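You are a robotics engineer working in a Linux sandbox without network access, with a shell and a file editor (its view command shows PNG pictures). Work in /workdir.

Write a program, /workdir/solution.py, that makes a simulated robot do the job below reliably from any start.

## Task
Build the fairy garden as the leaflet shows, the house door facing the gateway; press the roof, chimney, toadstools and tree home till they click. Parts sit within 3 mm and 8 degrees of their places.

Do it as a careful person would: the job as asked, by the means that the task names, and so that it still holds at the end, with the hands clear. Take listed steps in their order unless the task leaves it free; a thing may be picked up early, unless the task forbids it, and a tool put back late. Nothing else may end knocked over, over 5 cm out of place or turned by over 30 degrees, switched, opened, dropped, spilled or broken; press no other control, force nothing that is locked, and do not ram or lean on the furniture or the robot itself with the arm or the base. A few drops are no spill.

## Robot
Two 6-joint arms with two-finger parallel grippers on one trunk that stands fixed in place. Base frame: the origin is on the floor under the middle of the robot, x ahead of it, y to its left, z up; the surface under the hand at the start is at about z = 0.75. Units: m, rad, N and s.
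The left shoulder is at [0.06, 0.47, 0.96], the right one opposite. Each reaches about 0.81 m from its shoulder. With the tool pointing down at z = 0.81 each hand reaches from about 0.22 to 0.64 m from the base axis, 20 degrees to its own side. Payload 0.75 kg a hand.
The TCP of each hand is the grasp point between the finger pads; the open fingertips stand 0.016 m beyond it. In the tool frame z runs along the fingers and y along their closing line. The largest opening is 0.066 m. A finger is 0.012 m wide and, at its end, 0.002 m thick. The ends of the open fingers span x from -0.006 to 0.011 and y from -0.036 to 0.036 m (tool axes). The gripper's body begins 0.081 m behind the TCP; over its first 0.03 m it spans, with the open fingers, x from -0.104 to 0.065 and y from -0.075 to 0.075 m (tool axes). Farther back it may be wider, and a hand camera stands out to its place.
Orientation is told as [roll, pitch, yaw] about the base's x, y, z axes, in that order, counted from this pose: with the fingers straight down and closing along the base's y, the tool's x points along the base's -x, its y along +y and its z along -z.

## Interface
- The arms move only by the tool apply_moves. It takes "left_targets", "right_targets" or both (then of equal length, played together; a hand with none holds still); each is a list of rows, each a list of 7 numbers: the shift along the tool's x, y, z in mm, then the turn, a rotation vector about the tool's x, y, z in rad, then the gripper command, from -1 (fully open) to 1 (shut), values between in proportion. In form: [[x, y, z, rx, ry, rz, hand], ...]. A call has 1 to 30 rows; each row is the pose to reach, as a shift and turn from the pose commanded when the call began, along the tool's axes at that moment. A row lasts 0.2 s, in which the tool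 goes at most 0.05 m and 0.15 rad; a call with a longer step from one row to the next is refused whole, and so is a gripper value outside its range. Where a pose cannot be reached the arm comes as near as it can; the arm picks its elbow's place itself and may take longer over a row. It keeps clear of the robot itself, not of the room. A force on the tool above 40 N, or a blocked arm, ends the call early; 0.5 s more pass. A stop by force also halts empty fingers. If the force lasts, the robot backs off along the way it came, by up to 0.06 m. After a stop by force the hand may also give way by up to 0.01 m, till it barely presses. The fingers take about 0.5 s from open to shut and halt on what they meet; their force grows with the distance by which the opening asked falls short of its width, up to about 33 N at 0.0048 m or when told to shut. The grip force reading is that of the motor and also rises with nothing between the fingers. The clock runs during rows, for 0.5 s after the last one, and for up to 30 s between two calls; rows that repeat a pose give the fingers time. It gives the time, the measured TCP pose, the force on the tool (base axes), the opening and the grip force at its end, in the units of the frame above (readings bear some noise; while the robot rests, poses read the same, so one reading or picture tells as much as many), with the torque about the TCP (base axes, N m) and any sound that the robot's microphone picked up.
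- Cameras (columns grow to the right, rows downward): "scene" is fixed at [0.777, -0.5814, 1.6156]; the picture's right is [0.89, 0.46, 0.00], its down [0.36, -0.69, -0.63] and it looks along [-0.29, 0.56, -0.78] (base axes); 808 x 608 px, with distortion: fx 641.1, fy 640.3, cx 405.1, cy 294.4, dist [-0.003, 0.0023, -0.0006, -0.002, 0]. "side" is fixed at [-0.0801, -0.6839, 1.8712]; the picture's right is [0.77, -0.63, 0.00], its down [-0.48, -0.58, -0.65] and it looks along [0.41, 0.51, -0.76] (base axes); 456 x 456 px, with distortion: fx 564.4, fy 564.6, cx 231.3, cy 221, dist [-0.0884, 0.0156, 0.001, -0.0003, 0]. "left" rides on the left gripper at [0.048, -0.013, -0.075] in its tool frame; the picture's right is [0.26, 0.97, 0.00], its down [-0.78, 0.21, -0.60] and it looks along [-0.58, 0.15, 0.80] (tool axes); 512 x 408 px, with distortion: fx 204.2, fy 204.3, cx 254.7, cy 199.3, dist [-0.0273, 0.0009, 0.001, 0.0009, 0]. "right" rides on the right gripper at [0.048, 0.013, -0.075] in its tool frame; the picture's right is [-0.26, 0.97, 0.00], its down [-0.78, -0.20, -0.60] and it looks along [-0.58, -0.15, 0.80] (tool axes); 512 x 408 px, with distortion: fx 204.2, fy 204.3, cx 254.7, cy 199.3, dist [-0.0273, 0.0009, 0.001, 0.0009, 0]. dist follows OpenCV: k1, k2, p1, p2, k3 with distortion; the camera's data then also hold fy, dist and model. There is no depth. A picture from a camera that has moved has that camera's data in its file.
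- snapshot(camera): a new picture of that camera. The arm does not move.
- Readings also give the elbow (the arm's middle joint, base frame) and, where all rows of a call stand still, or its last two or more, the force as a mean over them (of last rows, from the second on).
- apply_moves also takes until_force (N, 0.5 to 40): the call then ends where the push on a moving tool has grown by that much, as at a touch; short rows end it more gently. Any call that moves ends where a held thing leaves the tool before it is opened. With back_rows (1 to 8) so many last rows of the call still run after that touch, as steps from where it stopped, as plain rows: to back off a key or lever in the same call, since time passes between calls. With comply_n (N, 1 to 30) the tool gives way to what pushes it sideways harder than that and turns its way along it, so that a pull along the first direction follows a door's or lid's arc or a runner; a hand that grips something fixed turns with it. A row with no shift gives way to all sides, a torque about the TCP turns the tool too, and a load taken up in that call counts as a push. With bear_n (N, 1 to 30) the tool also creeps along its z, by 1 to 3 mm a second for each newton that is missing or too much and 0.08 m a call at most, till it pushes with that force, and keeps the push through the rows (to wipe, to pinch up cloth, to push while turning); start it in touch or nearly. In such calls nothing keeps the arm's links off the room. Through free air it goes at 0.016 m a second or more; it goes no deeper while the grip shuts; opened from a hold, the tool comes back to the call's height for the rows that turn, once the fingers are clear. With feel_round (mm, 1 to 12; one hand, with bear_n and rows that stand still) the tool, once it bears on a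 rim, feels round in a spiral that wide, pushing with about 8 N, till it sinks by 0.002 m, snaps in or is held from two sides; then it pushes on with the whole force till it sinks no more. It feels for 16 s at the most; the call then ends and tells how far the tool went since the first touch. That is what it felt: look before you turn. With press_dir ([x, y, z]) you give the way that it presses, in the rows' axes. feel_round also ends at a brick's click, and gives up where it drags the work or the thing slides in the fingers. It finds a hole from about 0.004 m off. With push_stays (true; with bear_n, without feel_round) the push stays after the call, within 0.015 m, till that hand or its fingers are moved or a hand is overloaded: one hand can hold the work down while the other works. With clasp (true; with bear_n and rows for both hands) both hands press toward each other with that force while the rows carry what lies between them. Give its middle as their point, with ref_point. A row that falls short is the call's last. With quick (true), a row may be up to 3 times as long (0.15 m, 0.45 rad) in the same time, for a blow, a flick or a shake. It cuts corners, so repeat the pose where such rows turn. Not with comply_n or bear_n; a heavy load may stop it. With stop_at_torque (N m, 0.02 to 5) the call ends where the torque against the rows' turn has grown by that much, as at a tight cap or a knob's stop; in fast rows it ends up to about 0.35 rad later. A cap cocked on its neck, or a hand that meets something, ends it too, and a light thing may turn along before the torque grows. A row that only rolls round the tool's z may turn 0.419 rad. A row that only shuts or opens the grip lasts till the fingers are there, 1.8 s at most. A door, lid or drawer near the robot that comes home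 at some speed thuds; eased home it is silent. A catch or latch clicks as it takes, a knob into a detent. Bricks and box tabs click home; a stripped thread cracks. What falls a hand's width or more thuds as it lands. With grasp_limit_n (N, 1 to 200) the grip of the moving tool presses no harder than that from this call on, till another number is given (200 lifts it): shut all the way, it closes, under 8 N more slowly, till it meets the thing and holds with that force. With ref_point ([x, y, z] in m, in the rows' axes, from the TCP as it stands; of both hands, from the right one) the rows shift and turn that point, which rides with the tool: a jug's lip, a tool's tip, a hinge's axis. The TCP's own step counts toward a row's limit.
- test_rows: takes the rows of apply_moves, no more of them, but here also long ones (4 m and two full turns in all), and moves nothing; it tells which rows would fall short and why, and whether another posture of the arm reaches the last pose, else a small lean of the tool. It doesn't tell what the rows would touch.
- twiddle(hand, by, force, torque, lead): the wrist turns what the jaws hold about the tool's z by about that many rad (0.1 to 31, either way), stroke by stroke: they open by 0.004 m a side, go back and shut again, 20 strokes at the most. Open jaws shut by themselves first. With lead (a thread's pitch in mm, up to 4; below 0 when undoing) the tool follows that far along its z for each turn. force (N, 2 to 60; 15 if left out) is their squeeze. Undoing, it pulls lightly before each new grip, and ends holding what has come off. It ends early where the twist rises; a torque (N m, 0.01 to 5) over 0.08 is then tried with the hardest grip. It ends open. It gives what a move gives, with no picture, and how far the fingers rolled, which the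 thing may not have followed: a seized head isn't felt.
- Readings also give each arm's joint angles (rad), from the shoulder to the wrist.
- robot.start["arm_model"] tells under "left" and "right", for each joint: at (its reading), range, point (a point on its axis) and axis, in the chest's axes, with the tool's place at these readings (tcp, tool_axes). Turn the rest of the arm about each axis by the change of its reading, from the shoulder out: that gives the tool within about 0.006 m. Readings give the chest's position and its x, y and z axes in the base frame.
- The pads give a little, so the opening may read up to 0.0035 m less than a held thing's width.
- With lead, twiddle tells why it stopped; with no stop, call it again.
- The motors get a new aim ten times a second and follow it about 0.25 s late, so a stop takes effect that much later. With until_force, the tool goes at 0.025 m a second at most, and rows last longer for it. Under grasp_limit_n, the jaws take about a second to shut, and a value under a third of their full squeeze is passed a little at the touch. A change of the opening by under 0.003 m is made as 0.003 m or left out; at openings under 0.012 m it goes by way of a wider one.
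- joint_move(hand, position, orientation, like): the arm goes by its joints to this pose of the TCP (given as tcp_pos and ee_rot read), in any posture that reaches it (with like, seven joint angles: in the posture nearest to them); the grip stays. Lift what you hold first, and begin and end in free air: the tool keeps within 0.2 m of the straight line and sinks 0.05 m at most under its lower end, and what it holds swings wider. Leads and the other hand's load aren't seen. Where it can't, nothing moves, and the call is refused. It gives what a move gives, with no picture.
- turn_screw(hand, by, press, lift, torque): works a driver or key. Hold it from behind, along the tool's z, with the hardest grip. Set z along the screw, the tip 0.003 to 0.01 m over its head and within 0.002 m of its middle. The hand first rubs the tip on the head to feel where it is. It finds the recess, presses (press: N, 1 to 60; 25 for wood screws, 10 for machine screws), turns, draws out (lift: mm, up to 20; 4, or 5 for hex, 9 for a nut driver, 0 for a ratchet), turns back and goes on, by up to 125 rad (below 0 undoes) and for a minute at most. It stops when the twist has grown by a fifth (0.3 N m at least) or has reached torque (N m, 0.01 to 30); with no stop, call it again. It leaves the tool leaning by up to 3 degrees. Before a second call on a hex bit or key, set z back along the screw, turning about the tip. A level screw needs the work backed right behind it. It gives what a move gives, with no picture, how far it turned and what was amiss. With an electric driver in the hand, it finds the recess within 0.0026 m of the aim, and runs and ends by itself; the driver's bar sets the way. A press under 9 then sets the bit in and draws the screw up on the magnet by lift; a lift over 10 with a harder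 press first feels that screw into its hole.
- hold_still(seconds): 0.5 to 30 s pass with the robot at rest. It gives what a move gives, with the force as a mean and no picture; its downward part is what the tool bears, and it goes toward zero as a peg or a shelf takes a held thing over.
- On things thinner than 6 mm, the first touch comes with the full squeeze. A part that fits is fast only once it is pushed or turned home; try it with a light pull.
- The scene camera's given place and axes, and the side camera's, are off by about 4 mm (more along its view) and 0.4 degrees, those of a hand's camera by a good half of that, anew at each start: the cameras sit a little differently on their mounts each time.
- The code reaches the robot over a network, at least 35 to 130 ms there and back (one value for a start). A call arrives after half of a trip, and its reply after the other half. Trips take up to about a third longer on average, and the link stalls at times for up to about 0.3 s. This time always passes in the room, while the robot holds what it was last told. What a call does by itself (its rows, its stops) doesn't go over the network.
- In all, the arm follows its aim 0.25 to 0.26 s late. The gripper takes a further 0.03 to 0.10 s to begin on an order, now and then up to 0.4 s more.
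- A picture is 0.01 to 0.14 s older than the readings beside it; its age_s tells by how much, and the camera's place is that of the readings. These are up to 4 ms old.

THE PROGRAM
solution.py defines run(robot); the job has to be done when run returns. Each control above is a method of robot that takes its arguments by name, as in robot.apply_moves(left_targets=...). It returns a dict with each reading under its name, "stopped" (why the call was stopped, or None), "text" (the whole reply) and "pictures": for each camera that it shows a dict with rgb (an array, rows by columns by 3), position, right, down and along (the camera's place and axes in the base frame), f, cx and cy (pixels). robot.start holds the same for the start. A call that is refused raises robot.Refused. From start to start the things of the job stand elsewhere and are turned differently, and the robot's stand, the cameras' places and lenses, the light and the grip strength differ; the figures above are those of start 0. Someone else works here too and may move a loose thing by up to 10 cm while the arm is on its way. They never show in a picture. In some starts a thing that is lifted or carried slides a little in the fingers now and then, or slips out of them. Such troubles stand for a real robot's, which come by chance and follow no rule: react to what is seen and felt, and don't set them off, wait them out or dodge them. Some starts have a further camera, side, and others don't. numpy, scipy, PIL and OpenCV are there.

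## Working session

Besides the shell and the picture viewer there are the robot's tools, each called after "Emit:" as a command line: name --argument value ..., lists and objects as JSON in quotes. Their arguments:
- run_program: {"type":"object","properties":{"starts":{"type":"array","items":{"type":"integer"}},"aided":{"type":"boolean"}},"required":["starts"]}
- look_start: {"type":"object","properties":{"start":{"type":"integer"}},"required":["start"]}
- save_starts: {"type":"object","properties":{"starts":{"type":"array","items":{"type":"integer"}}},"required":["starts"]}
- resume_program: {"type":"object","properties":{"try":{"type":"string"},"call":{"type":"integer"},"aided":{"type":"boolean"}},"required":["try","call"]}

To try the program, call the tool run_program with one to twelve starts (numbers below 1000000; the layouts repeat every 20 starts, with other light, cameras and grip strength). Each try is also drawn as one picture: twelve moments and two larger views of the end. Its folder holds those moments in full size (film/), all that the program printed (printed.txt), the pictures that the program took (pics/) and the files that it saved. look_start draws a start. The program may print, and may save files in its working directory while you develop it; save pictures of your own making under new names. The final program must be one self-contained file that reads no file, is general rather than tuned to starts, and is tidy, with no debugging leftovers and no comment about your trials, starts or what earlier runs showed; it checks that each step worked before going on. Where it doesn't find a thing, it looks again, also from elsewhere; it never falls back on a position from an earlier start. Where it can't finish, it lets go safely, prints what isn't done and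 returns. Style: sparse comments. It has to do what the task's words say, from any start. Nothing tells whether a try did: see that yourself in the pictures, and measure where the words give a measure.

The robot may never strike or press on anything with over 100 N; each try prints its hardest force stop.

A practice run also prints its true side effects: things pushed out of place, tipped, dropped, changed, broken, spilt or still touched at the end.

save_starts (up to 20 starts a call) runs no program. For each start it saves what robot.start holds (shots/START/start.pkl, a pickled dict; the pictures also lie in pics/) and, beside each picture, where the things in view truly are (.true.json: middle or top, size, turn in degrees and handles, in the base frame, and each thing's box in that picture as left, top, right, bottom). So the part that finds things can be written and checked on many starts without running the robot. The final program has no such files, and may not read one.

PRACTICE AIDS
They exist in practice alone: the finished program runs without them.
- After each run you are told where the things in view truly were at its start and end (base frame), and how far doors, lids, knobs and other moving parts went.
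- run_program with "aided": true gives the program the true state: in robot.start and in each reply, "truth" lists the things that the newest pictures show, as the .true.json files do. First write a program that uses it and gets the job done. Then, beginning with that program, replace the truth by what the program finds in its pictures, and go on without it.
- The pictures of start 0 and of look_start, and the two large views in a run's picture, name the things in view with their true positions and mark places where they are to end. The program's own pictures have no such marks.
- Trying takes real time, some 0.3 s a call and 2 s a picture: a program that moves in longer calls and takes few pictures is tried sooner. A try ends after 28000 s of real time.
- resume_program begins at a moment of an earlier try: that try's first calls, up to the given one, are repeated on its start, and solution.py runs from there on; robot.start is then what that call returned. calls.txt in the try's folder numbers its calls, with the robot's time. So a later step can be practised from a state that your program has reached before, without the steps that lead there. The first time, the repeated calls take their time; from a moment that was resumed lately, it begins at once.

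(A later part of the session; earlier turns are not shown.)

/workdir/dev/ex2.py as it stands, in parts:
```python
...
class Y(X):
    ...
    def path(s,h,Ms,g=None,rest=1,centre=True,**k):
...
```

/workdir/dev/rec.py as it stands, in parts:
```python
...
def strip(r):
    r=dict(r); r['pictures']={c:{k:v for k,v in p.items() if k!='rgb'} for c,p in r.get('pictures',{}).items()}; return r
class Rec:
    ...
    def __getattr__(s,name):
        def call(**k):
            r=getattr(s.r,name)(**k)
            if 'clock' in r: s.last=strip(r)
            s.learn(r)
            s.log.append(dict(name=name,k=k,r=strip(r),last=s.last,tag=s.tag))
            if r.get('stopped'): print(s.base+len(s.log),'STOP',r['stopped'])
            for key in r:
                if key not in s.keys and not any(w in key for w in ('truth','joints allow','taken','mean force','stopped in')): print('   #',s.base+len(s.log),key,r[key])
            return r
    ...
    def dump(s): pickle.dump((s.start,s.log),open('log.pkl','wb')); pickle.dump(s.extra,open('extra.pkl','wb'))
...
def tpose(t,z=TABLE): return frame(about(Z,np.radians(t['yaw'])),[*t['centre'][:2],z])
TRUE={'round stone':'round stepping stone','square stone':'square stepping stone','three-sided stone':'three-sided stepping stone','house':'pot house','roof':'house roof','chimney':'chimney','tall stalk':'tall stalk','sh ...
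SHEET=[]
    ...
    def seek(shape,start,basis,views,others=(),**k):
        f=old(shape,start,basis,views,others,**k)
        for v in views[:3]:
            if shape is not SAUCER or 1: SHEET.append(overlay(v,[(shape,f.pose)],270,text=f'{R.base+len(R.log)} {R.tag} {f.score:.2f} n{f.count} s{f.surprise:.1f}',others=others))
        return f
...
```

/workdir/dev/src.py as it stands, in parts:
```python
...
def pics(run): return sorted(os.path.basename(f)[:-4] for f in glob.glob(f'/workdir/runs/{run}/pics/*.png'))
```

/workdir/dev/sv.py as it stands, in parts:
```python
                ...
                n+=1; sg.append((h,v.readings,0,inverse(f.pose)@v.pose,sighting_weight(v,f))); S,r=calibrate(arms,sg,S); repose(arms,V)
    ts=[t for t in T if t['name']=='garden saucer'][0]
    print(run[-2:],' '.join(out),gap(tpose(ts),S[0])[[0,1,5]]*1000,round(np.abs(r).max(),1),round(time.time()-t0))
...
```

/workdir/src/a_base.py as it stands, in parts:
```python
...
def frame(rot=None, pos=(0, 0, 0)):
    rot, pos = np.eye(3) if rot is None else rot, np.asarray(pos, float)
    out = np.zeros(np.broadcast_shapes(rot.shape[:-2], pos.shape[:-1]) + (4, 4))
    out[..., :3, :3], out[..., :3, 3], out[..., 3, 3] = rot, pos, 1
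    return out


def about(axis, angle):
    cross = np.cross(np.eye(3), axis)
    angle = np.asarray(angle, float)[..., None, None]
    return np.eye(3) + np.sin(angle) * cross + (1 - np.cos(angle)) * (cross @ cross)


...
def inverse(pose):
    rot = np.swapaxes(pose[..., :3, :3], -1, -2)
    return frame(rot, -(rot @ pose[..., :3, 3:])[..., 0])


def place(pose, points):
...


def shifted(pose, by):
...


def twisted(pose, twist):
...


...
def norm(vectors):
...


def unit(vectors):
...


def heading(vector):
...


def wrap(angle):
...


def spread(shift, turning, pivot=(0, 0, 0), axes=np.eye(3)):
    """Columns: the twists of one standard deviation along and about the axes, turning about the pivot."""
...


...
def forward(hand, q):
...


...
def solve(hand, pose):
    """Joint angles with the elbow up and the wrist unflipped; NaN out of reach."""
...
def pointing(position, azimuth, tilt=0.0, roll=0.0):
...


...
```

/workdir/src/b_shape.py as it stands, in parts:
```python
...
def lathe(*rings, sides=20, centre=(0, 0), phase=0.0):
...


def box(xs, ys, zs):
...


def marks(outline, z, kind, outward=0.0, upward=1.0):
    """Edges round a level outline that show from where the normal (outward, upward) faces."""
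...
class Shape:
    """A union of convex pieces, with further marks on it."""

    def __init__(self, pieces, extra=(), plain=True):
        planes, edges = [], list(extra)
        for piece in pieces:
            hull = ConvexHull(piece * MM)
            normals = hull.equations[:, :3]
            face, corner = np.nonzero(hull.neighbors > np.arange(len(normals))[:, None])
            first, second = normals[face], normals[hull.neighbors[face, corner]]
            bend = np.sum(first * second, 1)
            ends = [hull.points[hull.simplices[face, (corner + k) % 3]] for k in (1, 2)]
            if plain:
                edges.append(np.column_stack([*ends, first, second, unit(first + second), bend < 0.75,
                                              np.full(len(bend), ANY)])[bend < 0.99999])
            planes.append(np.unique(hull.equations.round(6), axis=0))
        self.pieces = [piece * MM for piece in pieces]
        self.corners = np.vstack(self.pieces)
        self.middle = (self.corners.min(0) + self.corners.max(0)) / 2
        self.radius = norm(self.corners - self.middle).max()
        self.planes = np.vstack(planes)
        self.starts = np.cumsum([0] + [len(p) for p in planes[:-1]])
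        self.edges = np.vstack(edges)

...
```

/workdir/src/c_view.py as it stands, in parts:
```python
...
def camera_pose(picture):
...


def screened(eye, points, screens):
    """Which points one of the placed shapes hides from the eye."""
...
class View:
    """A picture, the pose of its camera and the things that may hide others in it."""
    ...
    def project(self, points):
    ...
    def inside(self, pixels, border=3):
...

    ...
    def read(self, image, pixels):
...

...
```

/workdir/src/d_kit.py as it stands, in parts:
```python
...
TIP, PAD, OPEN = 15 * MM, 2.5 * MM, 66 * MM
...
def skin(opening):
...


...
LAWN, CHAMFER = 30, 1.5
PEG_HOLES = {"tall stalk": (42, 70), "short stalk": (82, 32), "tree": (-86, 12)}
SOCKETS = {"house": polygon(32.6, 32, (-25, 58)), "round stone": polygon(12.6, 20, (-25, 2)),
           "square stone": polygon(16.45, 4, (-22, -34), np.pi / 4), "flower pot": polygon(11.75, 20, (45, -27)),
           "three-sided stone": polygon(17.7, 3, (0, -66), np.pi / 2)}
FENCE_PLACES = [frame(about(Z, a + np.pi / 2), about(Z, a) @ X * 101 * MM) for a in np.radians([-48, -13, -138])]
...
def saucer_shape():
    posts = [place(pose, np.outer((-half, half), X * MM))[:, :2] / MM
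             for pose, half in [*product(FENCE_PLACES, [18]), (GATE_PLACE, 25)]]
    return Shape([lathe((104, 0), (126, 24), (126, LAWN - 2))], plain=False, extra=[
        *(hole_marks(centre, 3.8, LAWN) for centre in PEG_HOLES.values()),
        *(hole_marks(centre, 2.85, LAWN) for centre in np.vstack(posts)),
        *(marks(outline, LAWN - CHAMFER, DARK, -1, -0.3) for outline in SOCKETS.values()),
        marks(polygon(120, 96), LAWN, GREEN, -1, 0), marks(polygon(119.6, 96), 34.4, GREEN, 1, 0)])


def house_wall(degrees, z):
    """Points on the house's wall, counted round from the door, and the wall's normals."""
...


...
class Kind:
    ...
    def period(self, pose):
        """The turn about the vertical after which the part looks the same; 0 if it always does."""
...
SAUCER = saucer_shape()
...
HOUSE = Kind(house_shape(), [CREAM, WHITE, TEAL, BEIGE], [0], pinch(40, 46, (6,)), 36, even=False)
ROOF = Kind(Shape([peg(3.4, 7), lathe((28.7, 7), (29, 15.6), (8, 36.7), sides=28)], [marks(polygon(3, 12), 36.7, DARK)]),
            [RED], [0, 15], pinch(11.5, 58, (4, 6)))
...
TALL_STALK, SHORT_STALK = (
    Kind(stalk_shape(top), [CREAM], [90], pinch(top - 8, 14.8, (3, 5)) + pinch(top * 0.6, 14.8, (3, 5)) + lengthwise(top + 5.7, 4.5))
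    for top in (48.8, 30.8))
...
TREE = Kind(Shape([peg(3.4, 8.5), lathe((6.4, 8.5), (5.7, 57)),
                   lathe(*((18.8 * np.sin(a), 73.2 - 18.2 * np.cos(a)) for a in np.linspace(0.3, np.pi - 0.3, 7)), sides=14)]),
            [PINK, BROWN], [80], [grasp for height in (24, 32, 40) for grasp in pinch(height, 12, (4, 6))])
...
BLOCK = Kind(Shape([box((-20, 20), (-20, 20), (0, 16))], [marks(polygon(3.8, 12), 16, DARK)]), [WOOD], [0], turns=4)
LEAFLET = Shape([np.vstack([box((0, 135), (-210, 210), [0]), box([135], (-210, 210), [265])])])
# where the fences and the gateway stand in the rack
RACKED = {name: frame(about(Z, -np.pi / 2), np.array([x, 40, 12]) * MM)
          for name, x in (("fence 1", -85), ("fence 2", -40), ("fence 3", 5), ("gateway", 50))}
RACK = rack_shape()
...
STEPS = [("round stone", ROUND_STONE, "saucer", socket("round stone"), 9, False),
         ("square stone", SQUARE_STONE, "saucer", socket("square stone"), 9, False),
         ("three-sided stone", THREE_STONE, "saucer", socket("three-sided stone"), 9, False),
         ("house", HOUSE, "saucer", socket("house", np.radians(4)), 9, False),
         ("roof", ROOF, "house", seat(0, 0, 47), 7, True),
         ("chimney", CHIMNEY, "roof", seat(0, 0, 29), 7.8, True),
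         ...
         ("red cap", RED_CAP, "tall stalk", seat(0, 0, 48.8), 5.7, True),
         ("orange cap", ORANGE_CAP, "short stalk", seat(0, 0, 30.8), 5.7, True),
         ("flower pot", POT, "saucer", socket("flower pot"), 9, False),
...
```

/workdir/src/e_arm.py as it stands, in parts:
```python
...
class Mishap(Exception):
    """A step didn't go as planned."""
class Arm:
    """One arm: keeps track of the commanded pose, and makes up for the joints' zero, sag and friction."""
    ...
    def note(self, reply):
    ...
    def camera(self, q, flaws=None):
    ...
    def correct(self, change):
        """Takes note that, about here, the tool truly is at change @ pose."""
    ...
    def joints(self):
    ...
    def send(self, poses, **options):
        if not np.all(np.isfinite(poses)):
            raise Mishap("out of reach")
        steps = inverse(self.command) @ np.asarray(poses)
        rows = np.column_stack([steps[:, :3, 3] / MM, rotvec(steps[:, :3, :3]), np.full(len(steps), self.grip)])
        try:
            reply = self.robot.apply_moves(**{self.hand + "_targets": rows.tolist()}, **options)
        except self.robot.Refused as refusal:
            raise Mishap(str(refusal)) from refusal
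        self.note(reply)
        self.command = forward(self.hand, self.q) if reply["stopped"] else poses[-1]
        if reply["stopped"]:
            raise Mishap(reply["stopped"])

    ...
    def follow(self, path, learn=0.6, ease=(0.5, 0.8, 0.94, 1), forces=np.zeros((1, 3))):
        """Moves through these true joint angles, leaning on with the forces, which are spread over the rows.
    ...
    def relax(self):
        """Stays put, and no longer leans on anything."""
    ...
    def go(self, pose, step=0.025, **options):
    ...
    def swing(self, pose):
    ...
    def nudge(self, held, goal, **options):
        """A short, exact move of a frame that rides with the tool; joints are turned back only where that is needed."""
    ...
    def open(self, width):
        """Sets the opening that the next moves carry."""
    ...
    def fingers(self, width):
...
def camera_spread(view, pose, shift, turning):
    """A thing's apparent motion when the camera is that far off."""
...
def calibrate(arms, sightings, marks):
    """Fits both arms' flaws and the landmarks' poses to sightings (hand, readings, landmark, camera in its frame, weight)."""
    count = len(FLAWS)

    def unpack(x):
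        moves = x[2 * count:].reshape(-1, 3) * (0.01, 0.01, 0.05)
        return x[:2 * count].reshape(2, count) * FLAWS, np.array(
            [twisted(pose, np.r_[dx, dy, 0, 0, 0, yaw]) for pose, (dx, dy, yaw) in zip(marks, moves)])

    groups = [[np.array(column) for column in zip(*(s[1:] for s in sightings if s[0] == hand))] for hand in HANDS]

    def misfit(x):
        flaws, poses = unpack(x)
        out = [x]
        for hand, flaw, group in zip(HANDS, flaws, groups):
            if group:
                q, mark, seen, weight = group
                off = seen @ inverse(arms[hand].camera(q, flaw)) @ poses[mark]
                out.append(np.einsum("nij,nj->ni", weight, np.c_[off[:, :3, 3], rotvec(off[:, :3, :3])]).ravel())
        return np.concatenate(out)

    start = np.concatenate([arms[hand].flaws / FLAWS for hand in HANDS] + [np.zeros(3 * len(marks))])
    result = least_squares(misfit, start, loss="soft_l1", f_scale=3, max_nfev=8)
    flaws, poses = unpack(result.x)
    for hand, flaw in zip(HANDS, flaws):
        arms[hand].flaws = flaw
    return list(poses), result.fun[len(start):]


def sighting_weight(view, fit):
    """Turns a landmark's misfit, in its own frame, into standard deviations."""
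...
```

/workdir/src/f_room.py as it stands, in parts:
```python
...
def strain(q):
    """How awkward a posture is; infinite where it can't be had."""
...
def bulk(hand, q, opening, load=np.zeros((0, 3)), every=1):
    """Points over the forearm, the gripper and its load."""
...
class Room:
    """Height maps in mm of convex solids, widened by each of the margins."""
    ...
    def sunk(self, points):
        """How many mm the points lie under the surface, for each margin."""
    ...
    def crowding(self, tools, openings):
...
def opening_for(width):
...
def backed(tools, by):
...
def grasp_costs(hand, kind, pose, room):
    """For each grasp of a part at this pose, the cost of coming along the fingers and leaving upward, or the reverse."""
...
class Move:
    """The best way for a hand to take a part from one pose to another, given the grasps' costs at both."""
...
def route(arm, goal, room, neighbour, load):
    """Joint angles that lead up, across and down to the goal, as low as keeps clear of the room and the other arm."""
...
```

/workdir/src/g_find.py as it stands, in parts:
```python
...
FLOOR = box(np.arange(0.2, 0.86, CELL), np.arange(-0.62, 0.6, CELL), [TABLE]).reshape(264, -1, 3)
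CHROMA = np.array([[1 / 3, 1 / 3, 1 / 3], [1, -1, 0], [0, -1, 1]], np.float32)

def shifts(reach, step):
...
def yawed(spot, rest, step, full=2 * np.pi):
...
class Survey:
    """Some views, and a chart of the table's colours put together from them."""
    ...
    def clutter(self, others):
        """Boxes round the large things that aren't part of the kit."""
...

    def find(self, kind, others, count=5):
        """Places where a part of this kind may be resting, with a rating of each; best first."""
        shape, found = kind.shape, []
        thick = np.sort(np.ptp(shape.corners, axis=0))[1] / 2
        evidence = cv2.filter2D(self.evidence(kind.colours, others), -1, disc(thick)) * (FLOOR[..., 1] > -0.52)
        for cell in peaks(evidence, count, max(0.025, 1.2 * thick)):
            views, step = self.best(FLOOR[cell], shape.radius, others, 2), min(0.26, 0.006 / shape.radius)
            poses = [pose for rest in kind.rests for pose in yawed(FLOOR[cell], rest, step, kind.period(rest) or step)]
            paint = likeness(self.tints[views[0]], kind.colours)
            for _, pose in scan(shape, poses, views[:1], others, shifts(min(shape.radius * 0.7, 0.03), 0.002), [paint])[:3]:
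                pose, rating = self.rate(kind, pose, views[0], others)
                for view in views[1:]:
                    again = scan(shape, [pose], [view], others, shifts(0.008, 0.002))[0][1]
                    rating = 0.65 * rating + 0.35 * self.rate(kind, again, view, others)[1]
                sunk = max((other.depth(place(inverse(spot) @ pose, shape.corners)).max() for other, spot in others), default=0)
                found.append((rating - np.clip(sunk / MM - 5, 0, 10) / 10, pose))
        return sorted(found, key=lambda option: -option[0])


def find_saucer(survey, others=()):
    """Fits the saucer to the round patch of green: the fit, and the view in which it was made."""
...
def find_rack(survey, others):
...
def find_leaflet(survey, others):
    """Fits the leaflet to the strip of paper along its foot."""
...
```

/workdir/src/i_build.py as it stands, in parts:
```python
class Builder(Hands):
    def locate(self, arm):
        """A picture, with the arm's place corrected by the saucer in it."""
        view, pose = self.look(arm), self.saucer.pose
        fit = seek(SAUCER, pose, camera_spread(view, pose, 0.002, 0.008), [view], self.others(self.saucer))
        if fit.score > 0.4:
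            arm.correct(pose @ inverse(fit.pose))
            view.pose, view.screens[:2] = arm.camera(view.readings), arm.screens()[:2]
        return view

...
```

View /workdir/start0/pics/000_scene.png

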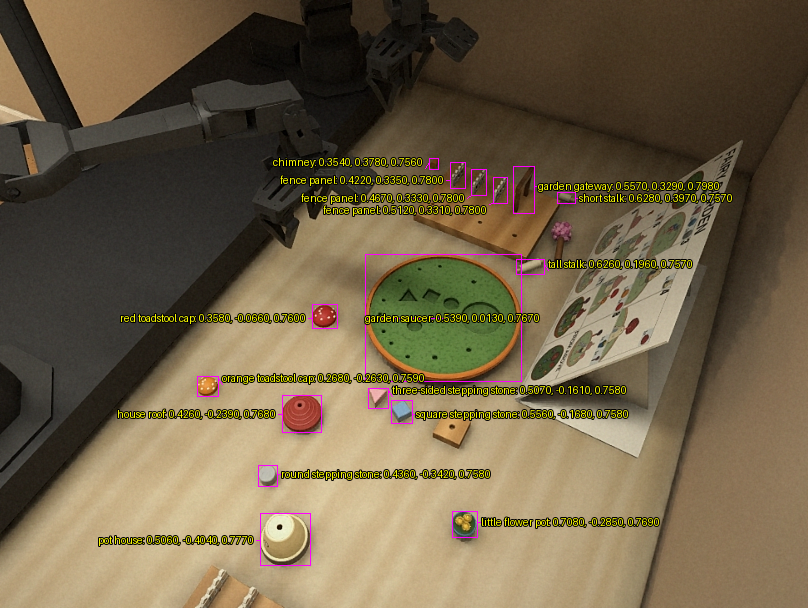

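```bash
cd /workdir && python - <<'E'
import re
def sub(f,a,b):
    s=open(f).read(); assert s.count(a)==1,(f,a,s.count(a)); open(f,'w').write(s.replace(a,b))
sub('src/b_shape.py','''    """A union of convex pieces, with further marks on it."""

    def __init__(self, pieces, extra=(), plain=True):''','''    """A union of convex pieces, with further marks on it; its solids are what the arms keep clear of."""

    def __init__(self, pieces, extra=(), plain=True, solids=None):''')
sub('src/b_shape.py','''        self.corners = np.vstack(self.pieces)
''','''        self.solids = [solid * MM for solid in solids or pieces]
        self.corners = np.vstack(self.pieces)
''')
sub('src/d_kit.py','''    return Shape([lathe((104, 0), (126, 24), (126, LAWN - 2))], plain=False, extra=[''','''    rim = [box((120, 126), (-17, 17), [35]) @ rot for rot in about(Z, np.arange(24) * np.pi / 12)]
    return Shape([lathe((104, 0), (126, 24), (126, LAWN - 2))], plain=False, solids=[lathe((125, LAWN)), *rim], extra=[''')
sub('src/d_kit.py','''box([135], (-210, 210), [265])])])''','''box([135], (-210, 210), [265])])],
                solids=[box((x, 200), (-215, 215), [2 * x + 40]) for x in range(-5, 135, 15)])''')
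sub('src/g_find.py','''    def find(self, kind, others, count=5):
        """Places where a part of this kind may be resting, with a rating of each; best first."""''','''    def find(self, kind, others, count=5):
        """Poses in which a part of this kind may be resting, with a rating of each; best first."""''')
E
cat > src/h_job.py <<'E'


# ---------------------------------------------------------------- both arms among the things

class Thing:
    """Its seat is its pose on its base: another thing, an arm, or None for the room."""

    def __init__(self, name, shape, kind=None):
        self.name, self.shape, self.kind = name, shape, kind
        self.base = self.seat = None

    @property
    def pose(self):
        return self.base.pose @ self.seat if self.base else self.seat

    def settle(self, pose, base=None):
        self.base, self.seat = base, inverse(base.pose) @ pose if base else pose

    @property
    def middle(self):
        return place(self.pose, self.shape.middle)[0]

    @property
    def corners(self):
        return place(self.pose, self.shape.corners)


def sloping(elevation, azimuth=None):
    """Rates lines of sight by how far they are from this slope and bearing."""
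    def dislike(rays):
        aside = 0 if azimuth is None else wrap(heading(rays) - azimuth)
        return 4 * (np.arcsin(-rays[:, 2]) - elevation) ** 2 + 2 * aside ** 2
    return dislike


def crosswise(bearing):
    """Prefers low lines of sight square to the bearing."""
    return lambda rays: sloping(0.55)(rays) + 4 * np.cos(heading(rays) - bearing) ** 2


class Hands:
    def __init__(self, robot):
        self.robot = robot
        self.arms = {hand: Arm(robot, hand) for hand in HANDS}
        self.things = []

    def other(self, arm):
        return self.arms[HANDS[arm.hand == "left"]]

    def known(self, *without):
        return [thing for thing in self.things if thing.seat is not None and thing not in without]

    def others(self, *without):
        return [(thing.shape, thing.pose) for thing in self.known(*without)]

    def room(self, *without, reserved=()):
        return Room([*reserved, *(place(thing.pose, solid) for thing in self.known(*without)
                                  if not isinstance(thing.base, Arm) for solid in thing.shape.solids)])

    def load(self, arm):
        return np.vstack([np.zeros((0, 3))] + [place(thing.seat, thing.shape.corners[::2])
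                                               for thing in self.things if thing.base is arm])

    def neighbour(self, arm):
        other = self.other(arm)
        return cKDTree(bulk(other.hand, other.joints, other.width, self.load(other)))

    def travel(self, arm, goal):
        if not np.all(np.isfinite(goal)):
            raise Mishap("out of reach")
        if norm(goal - arm.joints) > 0.06:
            arm.bias = np.zeros(6)
            arm.follow(route(arm, goal, self.room(), self.neighbour(arm), self.load(arm)))

    def park(self, arm):
        self.travel(arm, PARKED[arm.hand])

    def look(self, arm):
        picture = self.robot.snapshot(camera=arm.hand)["pictures"][arm.hand]
        readings = solve(arm.hand, camera_pose(picture) @ inverse(arm.mount))
        view = View(picture, arm.camera(readings), arm.screens()[:2] + self.other(arm).screens())
        view.arm, view.readings = arm, readings
        looked(view)  # dev
        return view

    @staticmethod
    def renew(view):
        """Brings the camera's pose in line with what is now known of its arm."""
        view.move(view.arm.camera(view.readings), riding=2)

    def vantage(self, arm, points, distance, dislike, without=()):
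        """Moves the hand's camera to where it sees the points well; dislike rates the lines of sight."""
        azimuth, tilt, lean, away = np.array(list(product(np.arange(24) * np.pi / 12, np.arange(-0.5, 1.1, 0.2),
                                                          (0.15, 0.3, 0.45, 0.7), distance * np.array([1, 1.2, 1.5, 2])))).T
        tools = pointing(np.zeros(3), azimuth, tilt)
        rays = np.einsum("nij,nj->ni", tools[:, :3, :3], np.c_[-np.sin(lean), 0 * lean, np.cos(lean)])
        eyes = points.mean(0) - rays * away[:, None]
        q = solve(arm.hand, shifted(tools, eyes - tools[:, :3, :3] @ arm.mount[:3, 3]))
        cost = (strain(q) + 3 * np.log(away / distance) + dislike(rays) + 2 * np.abs(lean - 0.33)
                + 0.15 * np.nan_to_num(norm(q - arm.joints)))
        order = np.argsort(cost)[:min(600, np.isfinite(cost).sum())]
        cloud = bulk(arm.hand, q[order], OPEN, every=5)
        clear = ((self.room().sunk(cloud)[..., 2].max(1) < -20)
                 & np.isinf(self.neighbour(arm).query(cloud, distance_upper_bound=0.04)[0].min(1)))
        best, screens = (np.inf, None), self.others(*without) + self.other(arm).screens()
        for k in order[clear][:80]:
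            if cost[k] < best[0]:
                best = min(best, (cost[k] + 8 * screened(eyes[k], points, screens).mean(), k))
        if best[1] is not None:
            arm.open(OPEN)
            self.travel(arm, q[best[1]])
        return best[1] is not None

    def refit(self, thing, views, shift, turning, axes=np.eye(3), pose=None):
        """Fits a thing that may be so many mm and degrees off."""
        pose = thing.pose if pose is None else pose
        basis = spread(np.multiply(shift, MM), np.radians(turning), pose[:3, :3] @ thing.shape.middle, axes)
        fit = seek(thing.shape, pose, basis, views, self.others(thing))
        fitted(thing, views, pose, fit)  # dev
        return fit
E
cat > src/i_scout.py <<'E'


# ---------------------------------------------------------------- knowing where things are

# the left hand's round over the table, which the right hand mirrors: x, y, z, azimuth, tilt
ROUND = np.array([(0.38, 0.36, 0.92, -1.2, -0.4), (0.38, 0.12, 0.92, -0.8, -0.4), (0.38, 0.2, 0.98, 0, -0.4),
                  (0.5, 0.2, 0.92, 0.8, -0.4), (0.5, 0.36, 0.92, 0.4, -0.4), (0.56, 0.44, 0.92, 0.4, -0.2),
                  (0.62, 0.2, 0.92, 0, 0.4), (0.62, 0.2, 0.92, -0.8, 0.4)])
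PLAINEST_FIRST = ["roof", "red cap", "square stone", "three-sided stone", "flower pot", "tree", "house", "round stone",
                  "block", "orange cap", "chimney", "tall stalk", "short stalk"]
SURE, LIKELY = 0.95, 0.65


def grounded(shape, pose):
    return shifted(pose, (TABLE - place(pose, shape.corners)[:, 2].min()) * Z)


def door_votes(view, pose, others):
    """How well each of the house's turns puts the door and windows on the dark patches of its wall."""
    degrees = np.arange(0, 360, 10)
    points, normals = house_wall(degrees, np.full(36, 34.0))
    points, normals = place(pose, points * MM), normals @ pose[:3, :3].T
    pixels = view.project(points)
    shown = ((np.sum(unit(view.eye - points) * normals, 1) > 0.25) & view.inside(pixels)
             & ~screened(view.eye, points, view.screens + others))
    if shown.sum() < 5:
        return np.zeros(36)
    colour = view.read(view.image, pixels)[:, 0] + 5
    dark = np.clip(np.log(np.percentile(colour[shown], 85) / colour) / 0.5, 0, 1)
    pattern = np.interp(np.abs(180 - (degrees + 180) % 360), (15, 24, 45, 54, 71, 80), (1, -1, -1, 1, 1, -1))
    return np.array([np.roll(pattern, k) @ (shown * (dark - 0.5)) for k in range(36)])


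class Scout(Hands):
    def __init__(self, robot):
        super().__init__(robot)
        shapes = {"saucer": SAUCER, "rack": RACK, "leaflet": LEAFLET}
        kinds = {"block": BLOCK, **{name: kind for name, kind, *_ in STEPS}}
        self.named = {name: Thing(name, shape) for name, shape in shapes.items()}
        self.named.update({name: Thing(name, kind.shape, kind) for name, kind in kinds.items()})
        self.things = list(self.named.values())
        self.saucer, self.rack = self.named["saucer"], self.named["rack"]
        self.sightings, self.marks = [], []

    def learn(self, view, fit, moved=False):
        """Calibrates the arms by one more sighting of the saucer."""
        if fit is None or fit.score < 0.6 or fit.count < 50:
            return False
        if moved:
            self.marks.append(frame(about(Z, heading(fit.pose[:3, 0])), np.r_[fit.pose[:2, 3], TABLE]))
        self.sightings.append((view.arm.hand, view.readings, len(self.marks) - 1, inverse(fit.pose) @ view.pose,
                               sighting_weight(view, fit)))
        self.marks = calibrate(self.arms, self.sightings, self.marks)
        self.saucer.settle(self.marks[-1])
        return True

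    def fit_saucer(self, view, shift, turning):
        pose = self.saucer.pose
        fit = seek(SAUCER, pose, camera_spread(view, pose, shift, turning), [view], self.others(self.saucer))
        fitted(self.saucer, [view], pose, fit)  # dev
        return fit

    def sweep(self, arm):
        side, views = 1 if arm.hand == "left" else -1, []
        arm.open(OPEN)
        arm.bias = np.zeros(6)
        for x, y, z, azimuth, tilt in ROUND * (1, side, 1, side, 1):
            arm.swing(pointing([x, y, z], azimuth, tilt))
            views.append(self.look(arm))
        arm.swing(forward(arm.hand, PARKED[arm.hand]))
        return views

    def survey(self):
        """Both hands look over the whole table; calibrates them and finds everything that lies loose."""
        views, moved = [], True
        for arm in self.arms.values():
            own = self.sweep(arm)
            fit, first = find_saucer(Survey(own, height=LAWN * MM))
            if self.learn(first, fit, moved):
                moved = False
                for view in sorted(own, key=lambda view: norm(view.eye - self.saucer.middle)):
                    self.renew(view)
                    if view is not first:
                        self.learn(view, self.fit_saucer(view, 0.004, 0.025))
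            views += own
        if moved:
            raise Mishap("the saucer isn't to be seen")
        for view in views:
            self.renew(view)
        if self.rack.seat is None:
            self.find_fixtures(Survey(views, self.others(), 0.015))
        loose = [self.named[name] for name in PLAINEST_FIRST if self.named[name].base is None]
        for thing in loose:
            thing.settle(None)
        survey = Survey(views, self.others())
        for thing in loose:
            for rating, pose in survey.find(thing.kind, self.others())[:1]:
                log("found", thing.name, rating, pose[:3, 3] / MM, np.degrees(np.arccos(pose[2, 2])))  # dev
                if rating > LIKELY:
                    thing.settle(grounded(thing.shape, pose))
        block, roof = self.named["block"], self.named["roof"]
        if block.seat is None and roof.seat is not None and roof.base is None:
            block.settle(frame(pos=np.r_[roof.middle[:2], TABLE]))

    def find_fixtures(self, survey):
        rack, leaflet = find_rack(survey, self.others()), find_leaflet(survey, self.others())
        if not rack or not leaflet:
            raise Mishap("the rack or the leaflet isn't to be seen")
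        log("rack", rack.score, "leaflet", leaflet.score)  # dev
        self.rack.settle(grounded(RACK, rack.pose))
        self.named["leaflet"].settle(leaflet.pose)
        for name, spot in RACKED.items():
            self.named[name].settle(self.rack.pose @ spot, self.rack)
        for shape in survey.clutter(self.others()):
            self.things.append(Thing("clutter", shape))
            self.things[-1].settle(frame(pos=TABLE * Z))

    def circle_saucer(self):
        """Both hands look at the saucer from several sides, which finds it anew and calibrates them there."""
        moved = True
        for arm in self.arms.values():
            self.park(self.other(arm))
            arm.bias = np.zeros(6)
            for aside, elevation, distance in ((0, 1.2, 0.28), (1.1, 0.9, 0.2), (0.5, 0.6, 0.2), (-0.5, 0.7, 0.18), (-1.1, 1.0, 0.22)):
                dislike = sloping(elevation, heading(self.saucer.middle - SHOULDER[arm.hand]) + aside)
                if self.vantage(arm, place(self.saucer.pose, lathe((80, LAWN), sides=6) * MM), distance, dislike, [self.saucer]):
                    view = self.look(arm)
                    fit = find_saucer(Survey([view], height=LAWN * MM))[0] if moved else self.fit_saucer(view, 0.004, 0.02)
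                    moved = not self.learn(view, fit, moved) and moved
        if moved:
            raise Mishap("the saucer isn't where it was")

    def locate(self, arm):
        """A picture, with the arm's place corrected by the saucer in it."""
        view = self.look(arm)
        fit = self.fit_saucer(view, 0.002, 0.008)
        if fit.score < 0.5:
            fit = self.fit_saucer(view, 0.005, 0.02)
        if fit.score < 0.45:
            raise Mishap("the saucer isn't where it was")
        arm.correct(self.saucer.pose @ inverse(fit.pose))
        self.renew(view)
        return view

    def freedom(self, thing):
        """By how many degrees a loose thing's tilt and heading may be off."""
        if thing.kind in (ROOF, TREE):
            return 5, 5, 5 * (thing.kind is TREE)
        return 0.5, 0.5, 5 if thing.kind is None or thing.kind.period(thing.pose) else 0

    def study(self, arm, part):
        """Looks at a loose part from above, and brings it and its neighbours up to date."""
        self.park(self.other(arm))
        for distance, elevation in ((0.14, 1.2), (0.22, 1.3), (0.17, 0.8)):
            if not self.vantage(arm, part.corners[::3], distance, sloping(elevation), [part]):
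                continue
            view = self.look(arm)
            for thing in self.known(part):
                near = cKDTree(thing.corners[:, :2]).query(part.middle[:2])[0] < 0.09
                if thing.base is None and (near and thing.kind or thing is self.rack):
                    fit = self.refit(thing, [view], (5, 5, 2), (0.5, 0.5, 1 if thing is self.rack else self.freedom(thing)[2]))
                    if fit.score > 0.55 and fit.count > 30:
                        thing.settle(grounded(thing.shape, fit.pose))
            others = self.others(part)
            found = [(rating + 0.25 * (norm(place(pose, part.shape.middle)[0] - part.middle) < 0.025), rating, pose)
                     for rating, pose in Survey([view], others).find(part.kind, others, 3)]
            log("study", part.name, [(round(r, 2), round(norm(place(p, part.shape.middle)[0] - part.middle) / MM)) for _, r, p in found[:5]])  # dev
            if found and max(option[0] for option in found) > SURE + 0.15:
                part.settle(max(found, key=lambda option: option[0])[2])
                options = [part.pose]
                if part.kind in (TALL_STALK, SHORT_STALK):
                    body = place(part.pose, part.shape.pieces[1]).mean(0)
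                    options.append(frame(about(Z, np.pi), body) @ shifted(part.pose, -body))
                fits = [self.refit(part, [view], (2, 2, 3), self.freedom(part), pose=pose) for pose in options]
                part.settle(max(fits, key=lambda fit: fit.score).pose)
                if part.kind is HOUSE:
                    self.find_door(arm, part, view)
                part.settle(grounded(part.shape, part.pose))
                return
        part.settle(None)
        raise Mishap(f"the {part.name} isn't where it was")

    def find_door(self, arm, house, view):
        votes, first = 0, heading(house.middle - view.eye)
        for aside in (0, 1.5, -1.5, 3):
            if self.vantage(arm, house.corners[::3], 0.15, sloping(0.75, first + aside), [house]):
                view = self.look(arm)
                spot = self.refit(house, [view], (4, 4, 3), (0.5, 0.5, 0)).pose
                votes = votes + door_votes(view, spot, self.others(house))
                rivals = np.roll(votes, -votes.argmax())[3:-2]
                log("door", votes.argmax() * 10, votes.max(), rivals.max())  # dev
                if votes.max() > rivals.max() + 2:
                    turned = spot @ frame(about(Z, np.radians(10 * votes.argmax())))
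                    return house.settle(self.refit(house, [view], (1, 1, 1), (0.3, 0.3, 6), pose=turned).pose)
        raise Mishap("the door isn't to be seen")
E
cat > src/j_build.py <<'E'


# ---------------------------------------------------------------- building

BAY = np.array([0.365, 0.02, TABLE])
SPOTS = box(np.arange(0.27, 0.62, 0.03), np.arange(-0.33, 0.42, 0.03), [TABLE])
EASY = 5.0


def lane_gap(points, start, end):
    """How near the points come to the level line from start to end."""
    way = (end - start)[:2]
    offsets = (points - start)[:, :2]
    return norm(offsets - np.outer(np.clip(offsets @ way / max(way @ way, 1e-9), 0, 1), way)).min()


class Builder(Scout):
    def __init__(self, robot):
        super().__init__(robot)
        self.done = set()

    # ------------------------------------------------------------ planning

    def spots(self, part, room):
        """Poses in which the part could be laid down, on a few roomy spots."""
        rings = np.concatenate([lathe((part.shape.radius + extra, 0), sides=16) for extra in (-0.01, 0.01, 0.03, 0.05)])
        taken = (room.sunk(SPOTS[:, None] + rings)[..., 2] > 0).reshape(len(SPOTS), 4, -1).mean(2)
        cost = taken @ (300, 100, 3, 2) + 3 * norm((SPOTS - BAY) * (1, 0.5, 0)) + norm(SPOTS - part.middle)
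        rest = part.kind.rests[0]
        for _ in range(7):
            spot = SPOTS[cost.argmin()]
            if cost.min() < 6:
                yield from yawed(spot, rest, np.pi / 8, part.kind.period(rest) or 0.1)
            cost[norm(SPOTS - spot) < 0.08] = np.inf

    def plan(self, part, goal, reserved=()):
        """The part's next move: to its goal or, if that is awkward, to a spot on the table from where it is easier."""
        kind, room = part.kind, self.room(part)

        def costs(pose):
            return {hand: grasp_costs(hand, kind, pose, room) for hand in HANDS}

        def best(taking, leaving, pose):
            return min((Move(hand, kind, taking[hand], leaving[hand], pose) for hand in HANDS), key=lambda move: move.cost)

        taking, leaving = costs(part.pose), costs(goal)
        move = best(taking, leaving, goal)
        cost, final = (np.inf, False) if reserved else (move.cost, True)
        log("direct", part.name, move.hand, move.cost, *(f"{hand} {taking[hand].min():.1f} {leaving[hand].min():.1f}" for hand in HANDS))  # dev
        if cost > EASY:
            for pose in self.spots(part, self.room(part, reserved=reserved)):
                there = costs(pose)
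                first = best(taking, there, pose)
                total = first.cost + (0 if reserved else 2) + min(best(there, leaving, goal).cost, BLOCKED / 2 if reserved else np.inf)
                if total < cost:
                    cost, move, final = total, first, False
            log("  via", move.hand, cost, move.cost, move.goal[:3, 3] / MM, final)  # dev
        if move.cost > BLOCKED + 6:
            raise Mishap(f"the {part.name} can't be gripped")
        return move, final

    def prepare(self, part, goal, reserved=()):
        if part.seat is None:
            self.survey()
        if part.seat is None:
            raise Mishap(f"the {part.name} isn't to be seen")
        if part.base is None:
            self.study(self.arms["left" if part.middle[1] > 0 else "right"], part)
        return self.plan(part, goal, reserved)

    # ------------------------------------------------------------ taking and leaving

    def hover(self, arm, tool, width):
        """Goes to a pose short of the tool's, with the fingers as wide as there is room for."""
        room, best = self.room(), (np.inf, None, None)
        for back, up, opening in product((BACK, 0.06), (0, 0.015, 0.035), (OPEN, (OPEN + width) / 2, width)):
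            pose = shifted(backed(tool, back), up * Z)
            near = np.clip(room.sunk(place(pose, skin(opening)))[:, 2].max() + 10, 0, None)
            cost = strain(solve(arm.hand, pose)) + 0.3 * near + 30 * (back + up + OPEN - opening)
            best = min(best, (cost, pose, opening), key=lambda option: option[0])
        if best[1] is None:
            raise Mishap("out of reach")
        self.park(self.other(arm))
        arm.open(best[2])
        self.travel(arm, solve(arm.hand, best[1]))

    def reach(self, arm, tool, opening):
        arm.fingers(opening)
        arm.go(backed(tool, 0.03), step=0.012, ease=(1,))
        arm.go(backed(tool, 0.012), step=0.012)
        arm.nudge(np.eye(4), backed(tool, 0.005))
        arm.nudge(np.eye(4), tool)

    def pick(self, part, move):
        arm, opening = self.arms[move.hand], opening_for(move.width)
        self.hover(arm, part.pose @ move.grasp, opening)
        fit = self.refit(part, [self.look(arm)], (4, 4, 3), np.multiply(self.freedom(part), 0.6))
        if fit.score < 0.45:
            raise Mishap(f"the {part.name} has moved")
        shift = part.middle - place(fit.pose, part.shape.middle)[0]
        arm.correct(frame(pos=shift))
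        tool = shifted(fit.pose, shift) @ move.grasp
        self.reach(arm, tool, opening)
        off = gap(np.eye(4), inverse(tool) @ arm.pose)
        arm.fingers(0)
        log("pick", part.name, arm.hand, "tilt", np.degrees(np.arccos(-tool[2, 2])), "shift", shift / MM, "off", off / MM, "width", arm.width / MM, move.width / MM)  # dev
        if abs(arm.width + 1.2 * MM - move.width) > 3.5 * MM:
            self.let_go(arm, opening)
            raise Mishap(f"the {part.name} isn't between the fingers")
        part.base, part.seat = arm, inverse(move.grasp @ twisted(np.eye(4), off * (1, 0, 1, 0, 1, 0)))
        arm.go(shifted(arm.pose, 0.025 * Z), step=0.01)

    def let_go(self, arm, opening):
        arm.relax()
        arm.fingers(opening)
        arm.go(backed(arm.pose, BACK), step=0.012)

    def put(self, part, pose):
        arm = part.base
        self.travel(arm, solve(arm.hand, shifted(pose, 0.025 * Z) @ inverse(part.seat)))
        arm.go(shifted(pose, 0.008 * Z) @ inverse(part.seat), step=0.01)
        arm.nudge(part.seat, shifted(pose, -0.005 * Z), learn=0, ease=(0.3, 0.55, 0.8, 1))
        log("put", part.name, gap(pose, part.pose) / MM, arm.force)  # dev
        part.settle(grounded(part.shape, part.pose))
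        self.let_go(arm, opening_for(arm.width + 2 * MM))

    # ------------------------------------------------------------ the saucer

    def fetch_saucer(self):
        """Pulls the saucer by its rim to where both hands reach all of it, after clearing its way."""
        start, best = self.saucer.pose[:3, 3], (np.inf, None, None)
        around = [thing for thing in self.known(self.saucer) if thing.base is None]
        outlines = [np.vstack([np.linspace(hull, np.roll(hull, 1, 0), 8).reshape(-1, 3) for hull in
                               [thing.corners[ConvexHull(thing.corners[:, :2]).vertices]]]) for thing in around]
        for spot in [start, *(BAY + shifts(0.075, 0.015) + 0.055 * X)]:
            blocking = [thing for thing, outline in zip(around, outlines)
                        if lane_gap(outline, start, spot) < min(0.146, lane_gap(outline, start, start) - 0.002)]
            cost = (norm((spot - BAY) / 0.03) ** 2 + 3 * (spot is not start)
                    + sum(50 if thing.kind in (None, BLOCK) else 1.5 for thing in blocking))
            best = min(best, (cost, spot, blocking), key=lambda option: option[0])
        _, spot, blocking = best
        log("bay", start / MM, spot / MM, best[0], [thing.name for thing in blocking])  # dev
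        if spot is not start:
            end = shifted(self.saucer.pose, spot - start)
            lane = [np.vstack([centre + lathe((0.145, 0.03)) for centre in (start, spot)])]
            for part in blocking:
                move, _ = self.prepare(part, end @ frame(pos=0.03 * Z), lane)
                self.pick(part, move)
                self.put(part, move.goal)
            self.drag(end)
        self.circle_saucer()

    def drag(self, end):
        start, room, best = self.saucer.pose, self.room(self.saucer), (np.inf, None, None)
        way = unit(end[:3, 3] - start[:3, 3])
        for arm, side, tilt in product(self.arms.values(), (1, -1), np.arange(-0.6, 0.65, 0.1)):
            grasp = (inverse(start) @ pointing(start[:3, 3] + 0.1234 * way + 0.0325 * Z, heading(way) + side * np.pi / 2, tilt)
                     @ frame(pos=(-PAD, 0, 0.002 - TIP)))
            tools = np.array([start, end]) @ grasp
            cost = np.sum(strain(solve(arm.hand, tools)) + room.crowding(tools, np.full(2, 0.022))) + 3 * tilt ** 2
            best = min(best, (cost, arm, grasp), key=lambda option: option[0])
        _, arm, grasp = best
        if arm is None:
            raise Mishap("the saucer is out of reach")
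        self.hover(arm, start @ grasp, 0.022)
        self.locate(arm)
        self.reach(arm, start @ grasp, 0.022)
        arm.fingers(0)
        log("rim", arm.hand, best[0], arm.width / MM, gap(start @ grasp, arm.pose) / MM)  # dev
        try:
            for _ in range(2 if 2 * MM < arm.width < 10 * MM else 0):
                pull = np.clip(norm(gap(arm.pose, end @ grasp)[:2]) / MM, 0, 10)
                arm.go(end @ grasp, step=0.015, learn=0, forces=np.outer((0.5, 1), pull * way))
                log("  dragged", gap(end @ grasp, arm.pose) / MM, arm.force, arm.width / MM)  # dev
                self.saucer.settle(shifted(end, gap(end @ grasp, arm.pose)[:3] * (1, 1, 0)))
                if norm(gap(self.saucer.pose, end)[:2]) < 0.015:
                    break
        finally:
            self.let_go(arm, 0.022)

    # ------------------------------------------------------------ fitting a part

    def sight(self, part, base, cameras, loose=1.0):
        """Measures where the held part and its base truly are."""
        arm, views = part.base, [self.locate(camera) for camera in cameras]
        if base is not self.saucer:
            base.settle(self.refit(base, views, (0.6, 0.6, 0.6), (0.7, 0.7, 0)).pose, base.base)
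        fit = self.refit(part, views, np.multiply((2, 1, 2), loose), np.multiply((0.8, 2, 0.8), loose), arm.pose[:3, :3])
        log("  in hand", round(fit.score, 2), gap(np.eye(4), inverse(arm.pose) @ fit.pose @ inverse(part.seat)) / MM)  # dev
        part.settle(fit.pose, arm)
        return fit.score

    def insert(self, part, base, seat, depth, clicks):
        arm, watcher = part.base, self.other(part.base)
        goal = base.pose @ seat
        self.travel(arm, solve(arm.hand, shifted(goal, (depth + 0.011) * Z) @ inverse(part.seat)))
        points = place(goal, lathe((0.008, depth + 0.003), (0.008, depth + 0.012), (0.02, depth + 0.003), sides=6))
        bearing = heading(goal[:3, 3] - arm.camera(arm.q)[:3, 3])
        cameras = [arm, watcher][:1 + self.vantage(watcher, points, 0.15, crosswise(bearing), [part, base])]
        self.sight(part, base, cameras)
        for attempt in range(3):
            for height in (5, 3):
                arm.nudge(part.seat, base.pose @ shifted(seat, (depth + height * MM) * Z))
            self.sight(part, base, cameras, 0.4)
            goal = base.pose @ seat
            for height in (2.5, 2, 1.5, 1.5):
                off = gap(goal, part.pose)
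                log("  at", off / MM, report(self, part))  # dev
                if norm(off[:2]) < 0.6 * MM:
                    break
                arm.nudge(part.seat, shifted(goal, (depth + height * MM) * Z))
            for height in (depth / 2, -0.002):
                arm.nudge(part.seat, shifted(goal, height * Z), learn=0)
                log("  in", gap(goal, part.pose) / MM, arm.force)  # dev
            for push in (8, 16, 24, 32) if clicks else (5,):
                arm.follow(arm.joints[None], learn=0, ease=(1, 1, 1), forces=np.outer((0.5, 1), -push * Z))
                log("  press", push, gap(goal, part.pose) / MM, arm.force, arm.reply.get("sound"))  # dev
                if "click" in arm.reply["text"]:
                    break
            arm.relax()
            self.sight(part, base, cameras)
            off = gap(goal, part.pose)
            log("  seated", off / MM, report(self, part))  # dev
            if off[2] < 1.5 * MM:
                break
        part.settle(goal, base)
        self.let_go(arm, opening_for(arm.width + 2 * MM))
        fit = self.refit(part, [self.locate(camera) for camera in cameras], (1, 1, 2), (2, 2, 2 * bool(part.kind.period(goal))))
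        log("  left", round(fit.score, 2), gap(goal, fit.pose) / MM, report(self, part))  # dev
        part.settle(fit.pose, base)

    def install(self, part, base, seat, depth, clicks):
        for _ in range(3):
            move, final = self.prepare(part, base.pose @ seat)
            self.pick(part, move)
            if final:
                return self.insert(part, base, inverse(base.pose) @ move.goal, depth, clicks)
            self.put(part, move.goal)
        raise Mishap(f"the {part.name} can't be brought to its place")

    def recover(self):
        for arm in self.arms.values():
            for part in [thing for thing in self.things if thing.base is arm]:
                part.settle(None)
            arm.relax()
            arm.fingers(OPEN)
            arm.go(shifted(arm.pose, 0.04 * Z))
        for arm in self.arms.values():
            self.park(arm)

    def begin(self):
        for arm in self.arms.values():
            arm.swing(forward(arm.hand, PARKED[arm.hand]))
        self.survey()
        self.fetch_saucer()

    def build(self):
        for name, _, base, seat, depth, clicks in STEPS:
            if name not in self.done and (base == "saucer" or base in self.done):
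                checkpoint(self, name)  # dev
                for _ in range(2):
                    try:
                        self.install(self.named[name], self.named[base], seat, depth * MM, clicks)
                        self.done.add(name)
                        break
                    except Mishap as mishap:
                        log("MISHAP", mishap)  # dev
                        self.recover()
        for arm in self.arms.values():
            self.park(arm)
E
rm src/i_build.py
python - <<'E'
def sub(f,a,b):
    s=open(f).read(); assert s.count(a)==1,(f,a,s.count(a)); open(f,'w').write(s.replace(a,b))
sub('/workdir/src/e_arm.py','return list(poses), result.fun[len(start):]','return list(poses)')
E
cat > dev/job.py <<'E'
from rec import *
import src,traceback,copy,resource
G={'n':0,'fits':[],'views':{},'R':None,'f':None}
def fmt(a):
    if isinstance(a,np.ndarray): return '['+' '.join(f'{v:.1f}' for v in a.ravel())+']'
    return f'{a:.2f}' if isinstance(a,(float,np.floating)) else str(a).replace('np.float64','').replace('np.float32','')
def log(*a):
    R=G['R']
    print(f"{R.base+len(R.log):4d} p{G['n']:<3d}" if R else '',*map(fmt,a),file=G['f'] or sys.stdout,flush=True)
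def looked(view): G['n']+=1; view.number=G['n']
def fitted(thing,views,start,fit):
    G['fits'].append((thing.name,[(getattr(v,'number',0),v.pose.copy()) for v in views],start.copy(),fit.pose,fit.score,fit.count,fit.surprise))
def report(B,part):
    R=G['R']
    if not R or not R.truth: return ''
    s=[t for t in R.truth if t['name']=='garden saucer']; c=[t for t in R.truth if t['name']==TRUE.get(part.name,'fence panel' if 'fence' in part.name else None)]
    if not s or not c: return ''
    mine=place(inverse(B.saucer.pose),part.middle)[0]; S=tpose(s[0])
    t=min(c,key=lambda t:norm(place(inverse(S),np.array(t['centre']))[0]-mine))
    return f"| true-est {fmt((place(inverse(S),np.array(t['centre']))[0]-mine)*1000)} yaw {(t['yaw']-s[0]['yaw']+180)%360-180:.0f} tilt {t['tilt']} z {(t['foot_top_z'][0]-TABLE)*1000:.1f}"
class P(pickle.Pickler):
    def persistent_id(s,o):
        if o is G['R']: return 'R'
        return NAMES.get(id(o))
class U(pickle.Unpickler):
    def persistent_load(s,k): return G['R'] if k=='R' else eval(k,vars(src))
NAMES={}
for k,v in vars(src).items():
    if isinstance(v,(Kind,Shape)): NAMES[id(v)]=k
    if isinstance(v,Kind): NAMES[id(v.shape)]=k+'.shape'
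def checkpoint(B,name):
    R=G['R']; n=R.base+len(R.log); log('=====',name,'clock',R.last.get('clock'),'cpu',round(time.process_time())); P(open(f'state_{n}.pkl','wb')).dump(B)
def restore(run,n): return U(open(f'/workdir/runs/{run}/state_{n}.pkl','rb')).load()
for k in ('log','looked','fitted','report','checkpoint'): setattr(src,k,globals()[k])
class Rec2(Rec):
    def __getattr__(s,name):
        def call(**k):
            r=getattr(s.r,name)(**k)
            if 'clock' in r: s.last=strip(r)
            s.learn(r); s.log.append(dict(name=name,k=k,r=strip(r)))
            if r.get('stopped'): log('STOP',r['stopped'])
            for key in r:
                if key not in s.keys and not any(w in key for w in ('truth','joints allow','taken','mean force','stopped in')): log('   #',key,r[key])
            return r
        return call
def main(robot,body,resume=None):
    cv2.setNumThreads(1); R=G['R']=Rec2(robot); G['f']=open('dev.txt','w')
    try:
        if resume:
            R.base=resume[1]; B=restore(*resume)
            for a in B.arms.values(): a.note(robot.start)
        else: B=Builder(R)
        body(B)
    except Exception: log('CRASH',traceback.format_exc()); print(traceback.format_exc()[-300:])
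    finally:
        log('END clock',R.last.get('clock'),'cpu',round(time.process_time()),'MB',resource.getrusage(0).ru_maxrss//1024); R.dump(); pickle.dump(G['fits'],open('fits.pkl','wb'))
E
cat > solution.py <<'E'
import os; os.environ['OMP_NUM_THREADS']=os.environ['OPENBLAS_NUM_THREADS']='1'
import sys; sys.path.insert(0,'/workdir/dev')
from job import *
def run(robot): main(robot,lambda B:(B.begin(),B.build()))
E
cat > dev/replay.py <<'E'
# feeds the recorded survey pictures to the survey code
from job import *
def fake(run):
    s,lg=load(run); names=[n for n in pics(run) if n[4:] in HANDS and n[:3]!='000']
    class R:
        start=s; Refused=Exception
        def snapshot(self,camera): return {'pictures':{camera:picture(run,names.pop(0))}}
    B=Builder(R())
    for a in B.arms.values(): a.swing=lambda *k:None; a.q=PARKED[a.hand]
    return B
if __name__=='__main__':
    t=time.time(); B=fake(sys.argv[1]); B.survey(); print(time.time()-t)
    for name,kind,base,seat,*_ in STEPS:
        if base=='saucer':
            t=time.time(); B.saucer.settle(frame(B.saucer.pose[:3,:3],BAY))
            try: B.plan(B.named[name],B.saucer.pose@seat)
            except Mishap as m: print(m)
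            print('    t',round(time.time()-t,1))
E
cd dev && export OMP_NUM_THREADS=1 OPENBLAS_NUM_THREADS=1 && python replay.py 014_start40
```

```text
 rack 0.64 leaflet 0.52
 found roof 1.87 [423.9 -239.3 750.4] 0.12
 found red cap 1.82 [355.0 -66.8 749.8] 0.16
 found square stone 1.52 [555.4 -163.7 760.6] 92.01
 found three-sided stone 1.38 [508.2 -161.8 749.9] 1.46
 found flower pot 1.64 [704.8 -285.5 749.7] 1.76
 found tree 1.40 [665.0 221.9 755.3] 79.90
 found house 1.30 [502.0 -404.6 747.6] 0.41
 found round stone 1.62 [431.5 -342.8 749.4] 2.09
 found block 1.59 [631.6 -161.5 751.2] 1.43
 found orange cap 0.77 [270.1 -272.2 766.1] 179.64
 found chimney 1.30 [349.7 390.9 755.3] 84.44
 found tall stalk 1.20 [640.6 217.0 757.7] 90.19
 found short stalk 1.10 [605.0 401.3 757.2] 90.31
23.544772386550903
 direct round stone right 0.36 left inf 0.0 right 0.0 0.1
    t 0.1
 direct square stone right 3.78 left inf 0.0 right 0.1 0.1
    t 0.0
 direct three-sided stone right 0.04 left inf 0.0 right 0.0 0.0
    t 0.0
 direct house right 3.02 left inf 0.0 right 0.0 0.1
    t 0.1
 direct tall stalk left 40.02 left 1.6 0.1 right inf 0.0
   via left 5.55 2.49 [300.0 357.2 757.4] False
    t 1.8
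 direct short stalk left inf left 0.1 0.1 right inf 0.0
   via left 3.58 0.38 [293.0 313.1 757.4] False
    t 1.7
 direct flower pot right 0.72 left inf 0.0 right 0.5 0.0
    t 0.1
 direct tree left 2.22 left 1.3 0.5 right inf 0.5
    t 0.1
 direct fence 1 left 0.01 left 0.0 0.0 right inf 0.0
    t 0.0
 direct fence 2 left 0.25 left 0.0 0.1 right inf 0.0
    t 0.0
 direct fence 3 left 0.38 left 0.2 0.0 right inf 0.1
    t 0.0
 direct gateway left 0.00 left 0.0 0.0 right inf 0.0
    t 0.0
```

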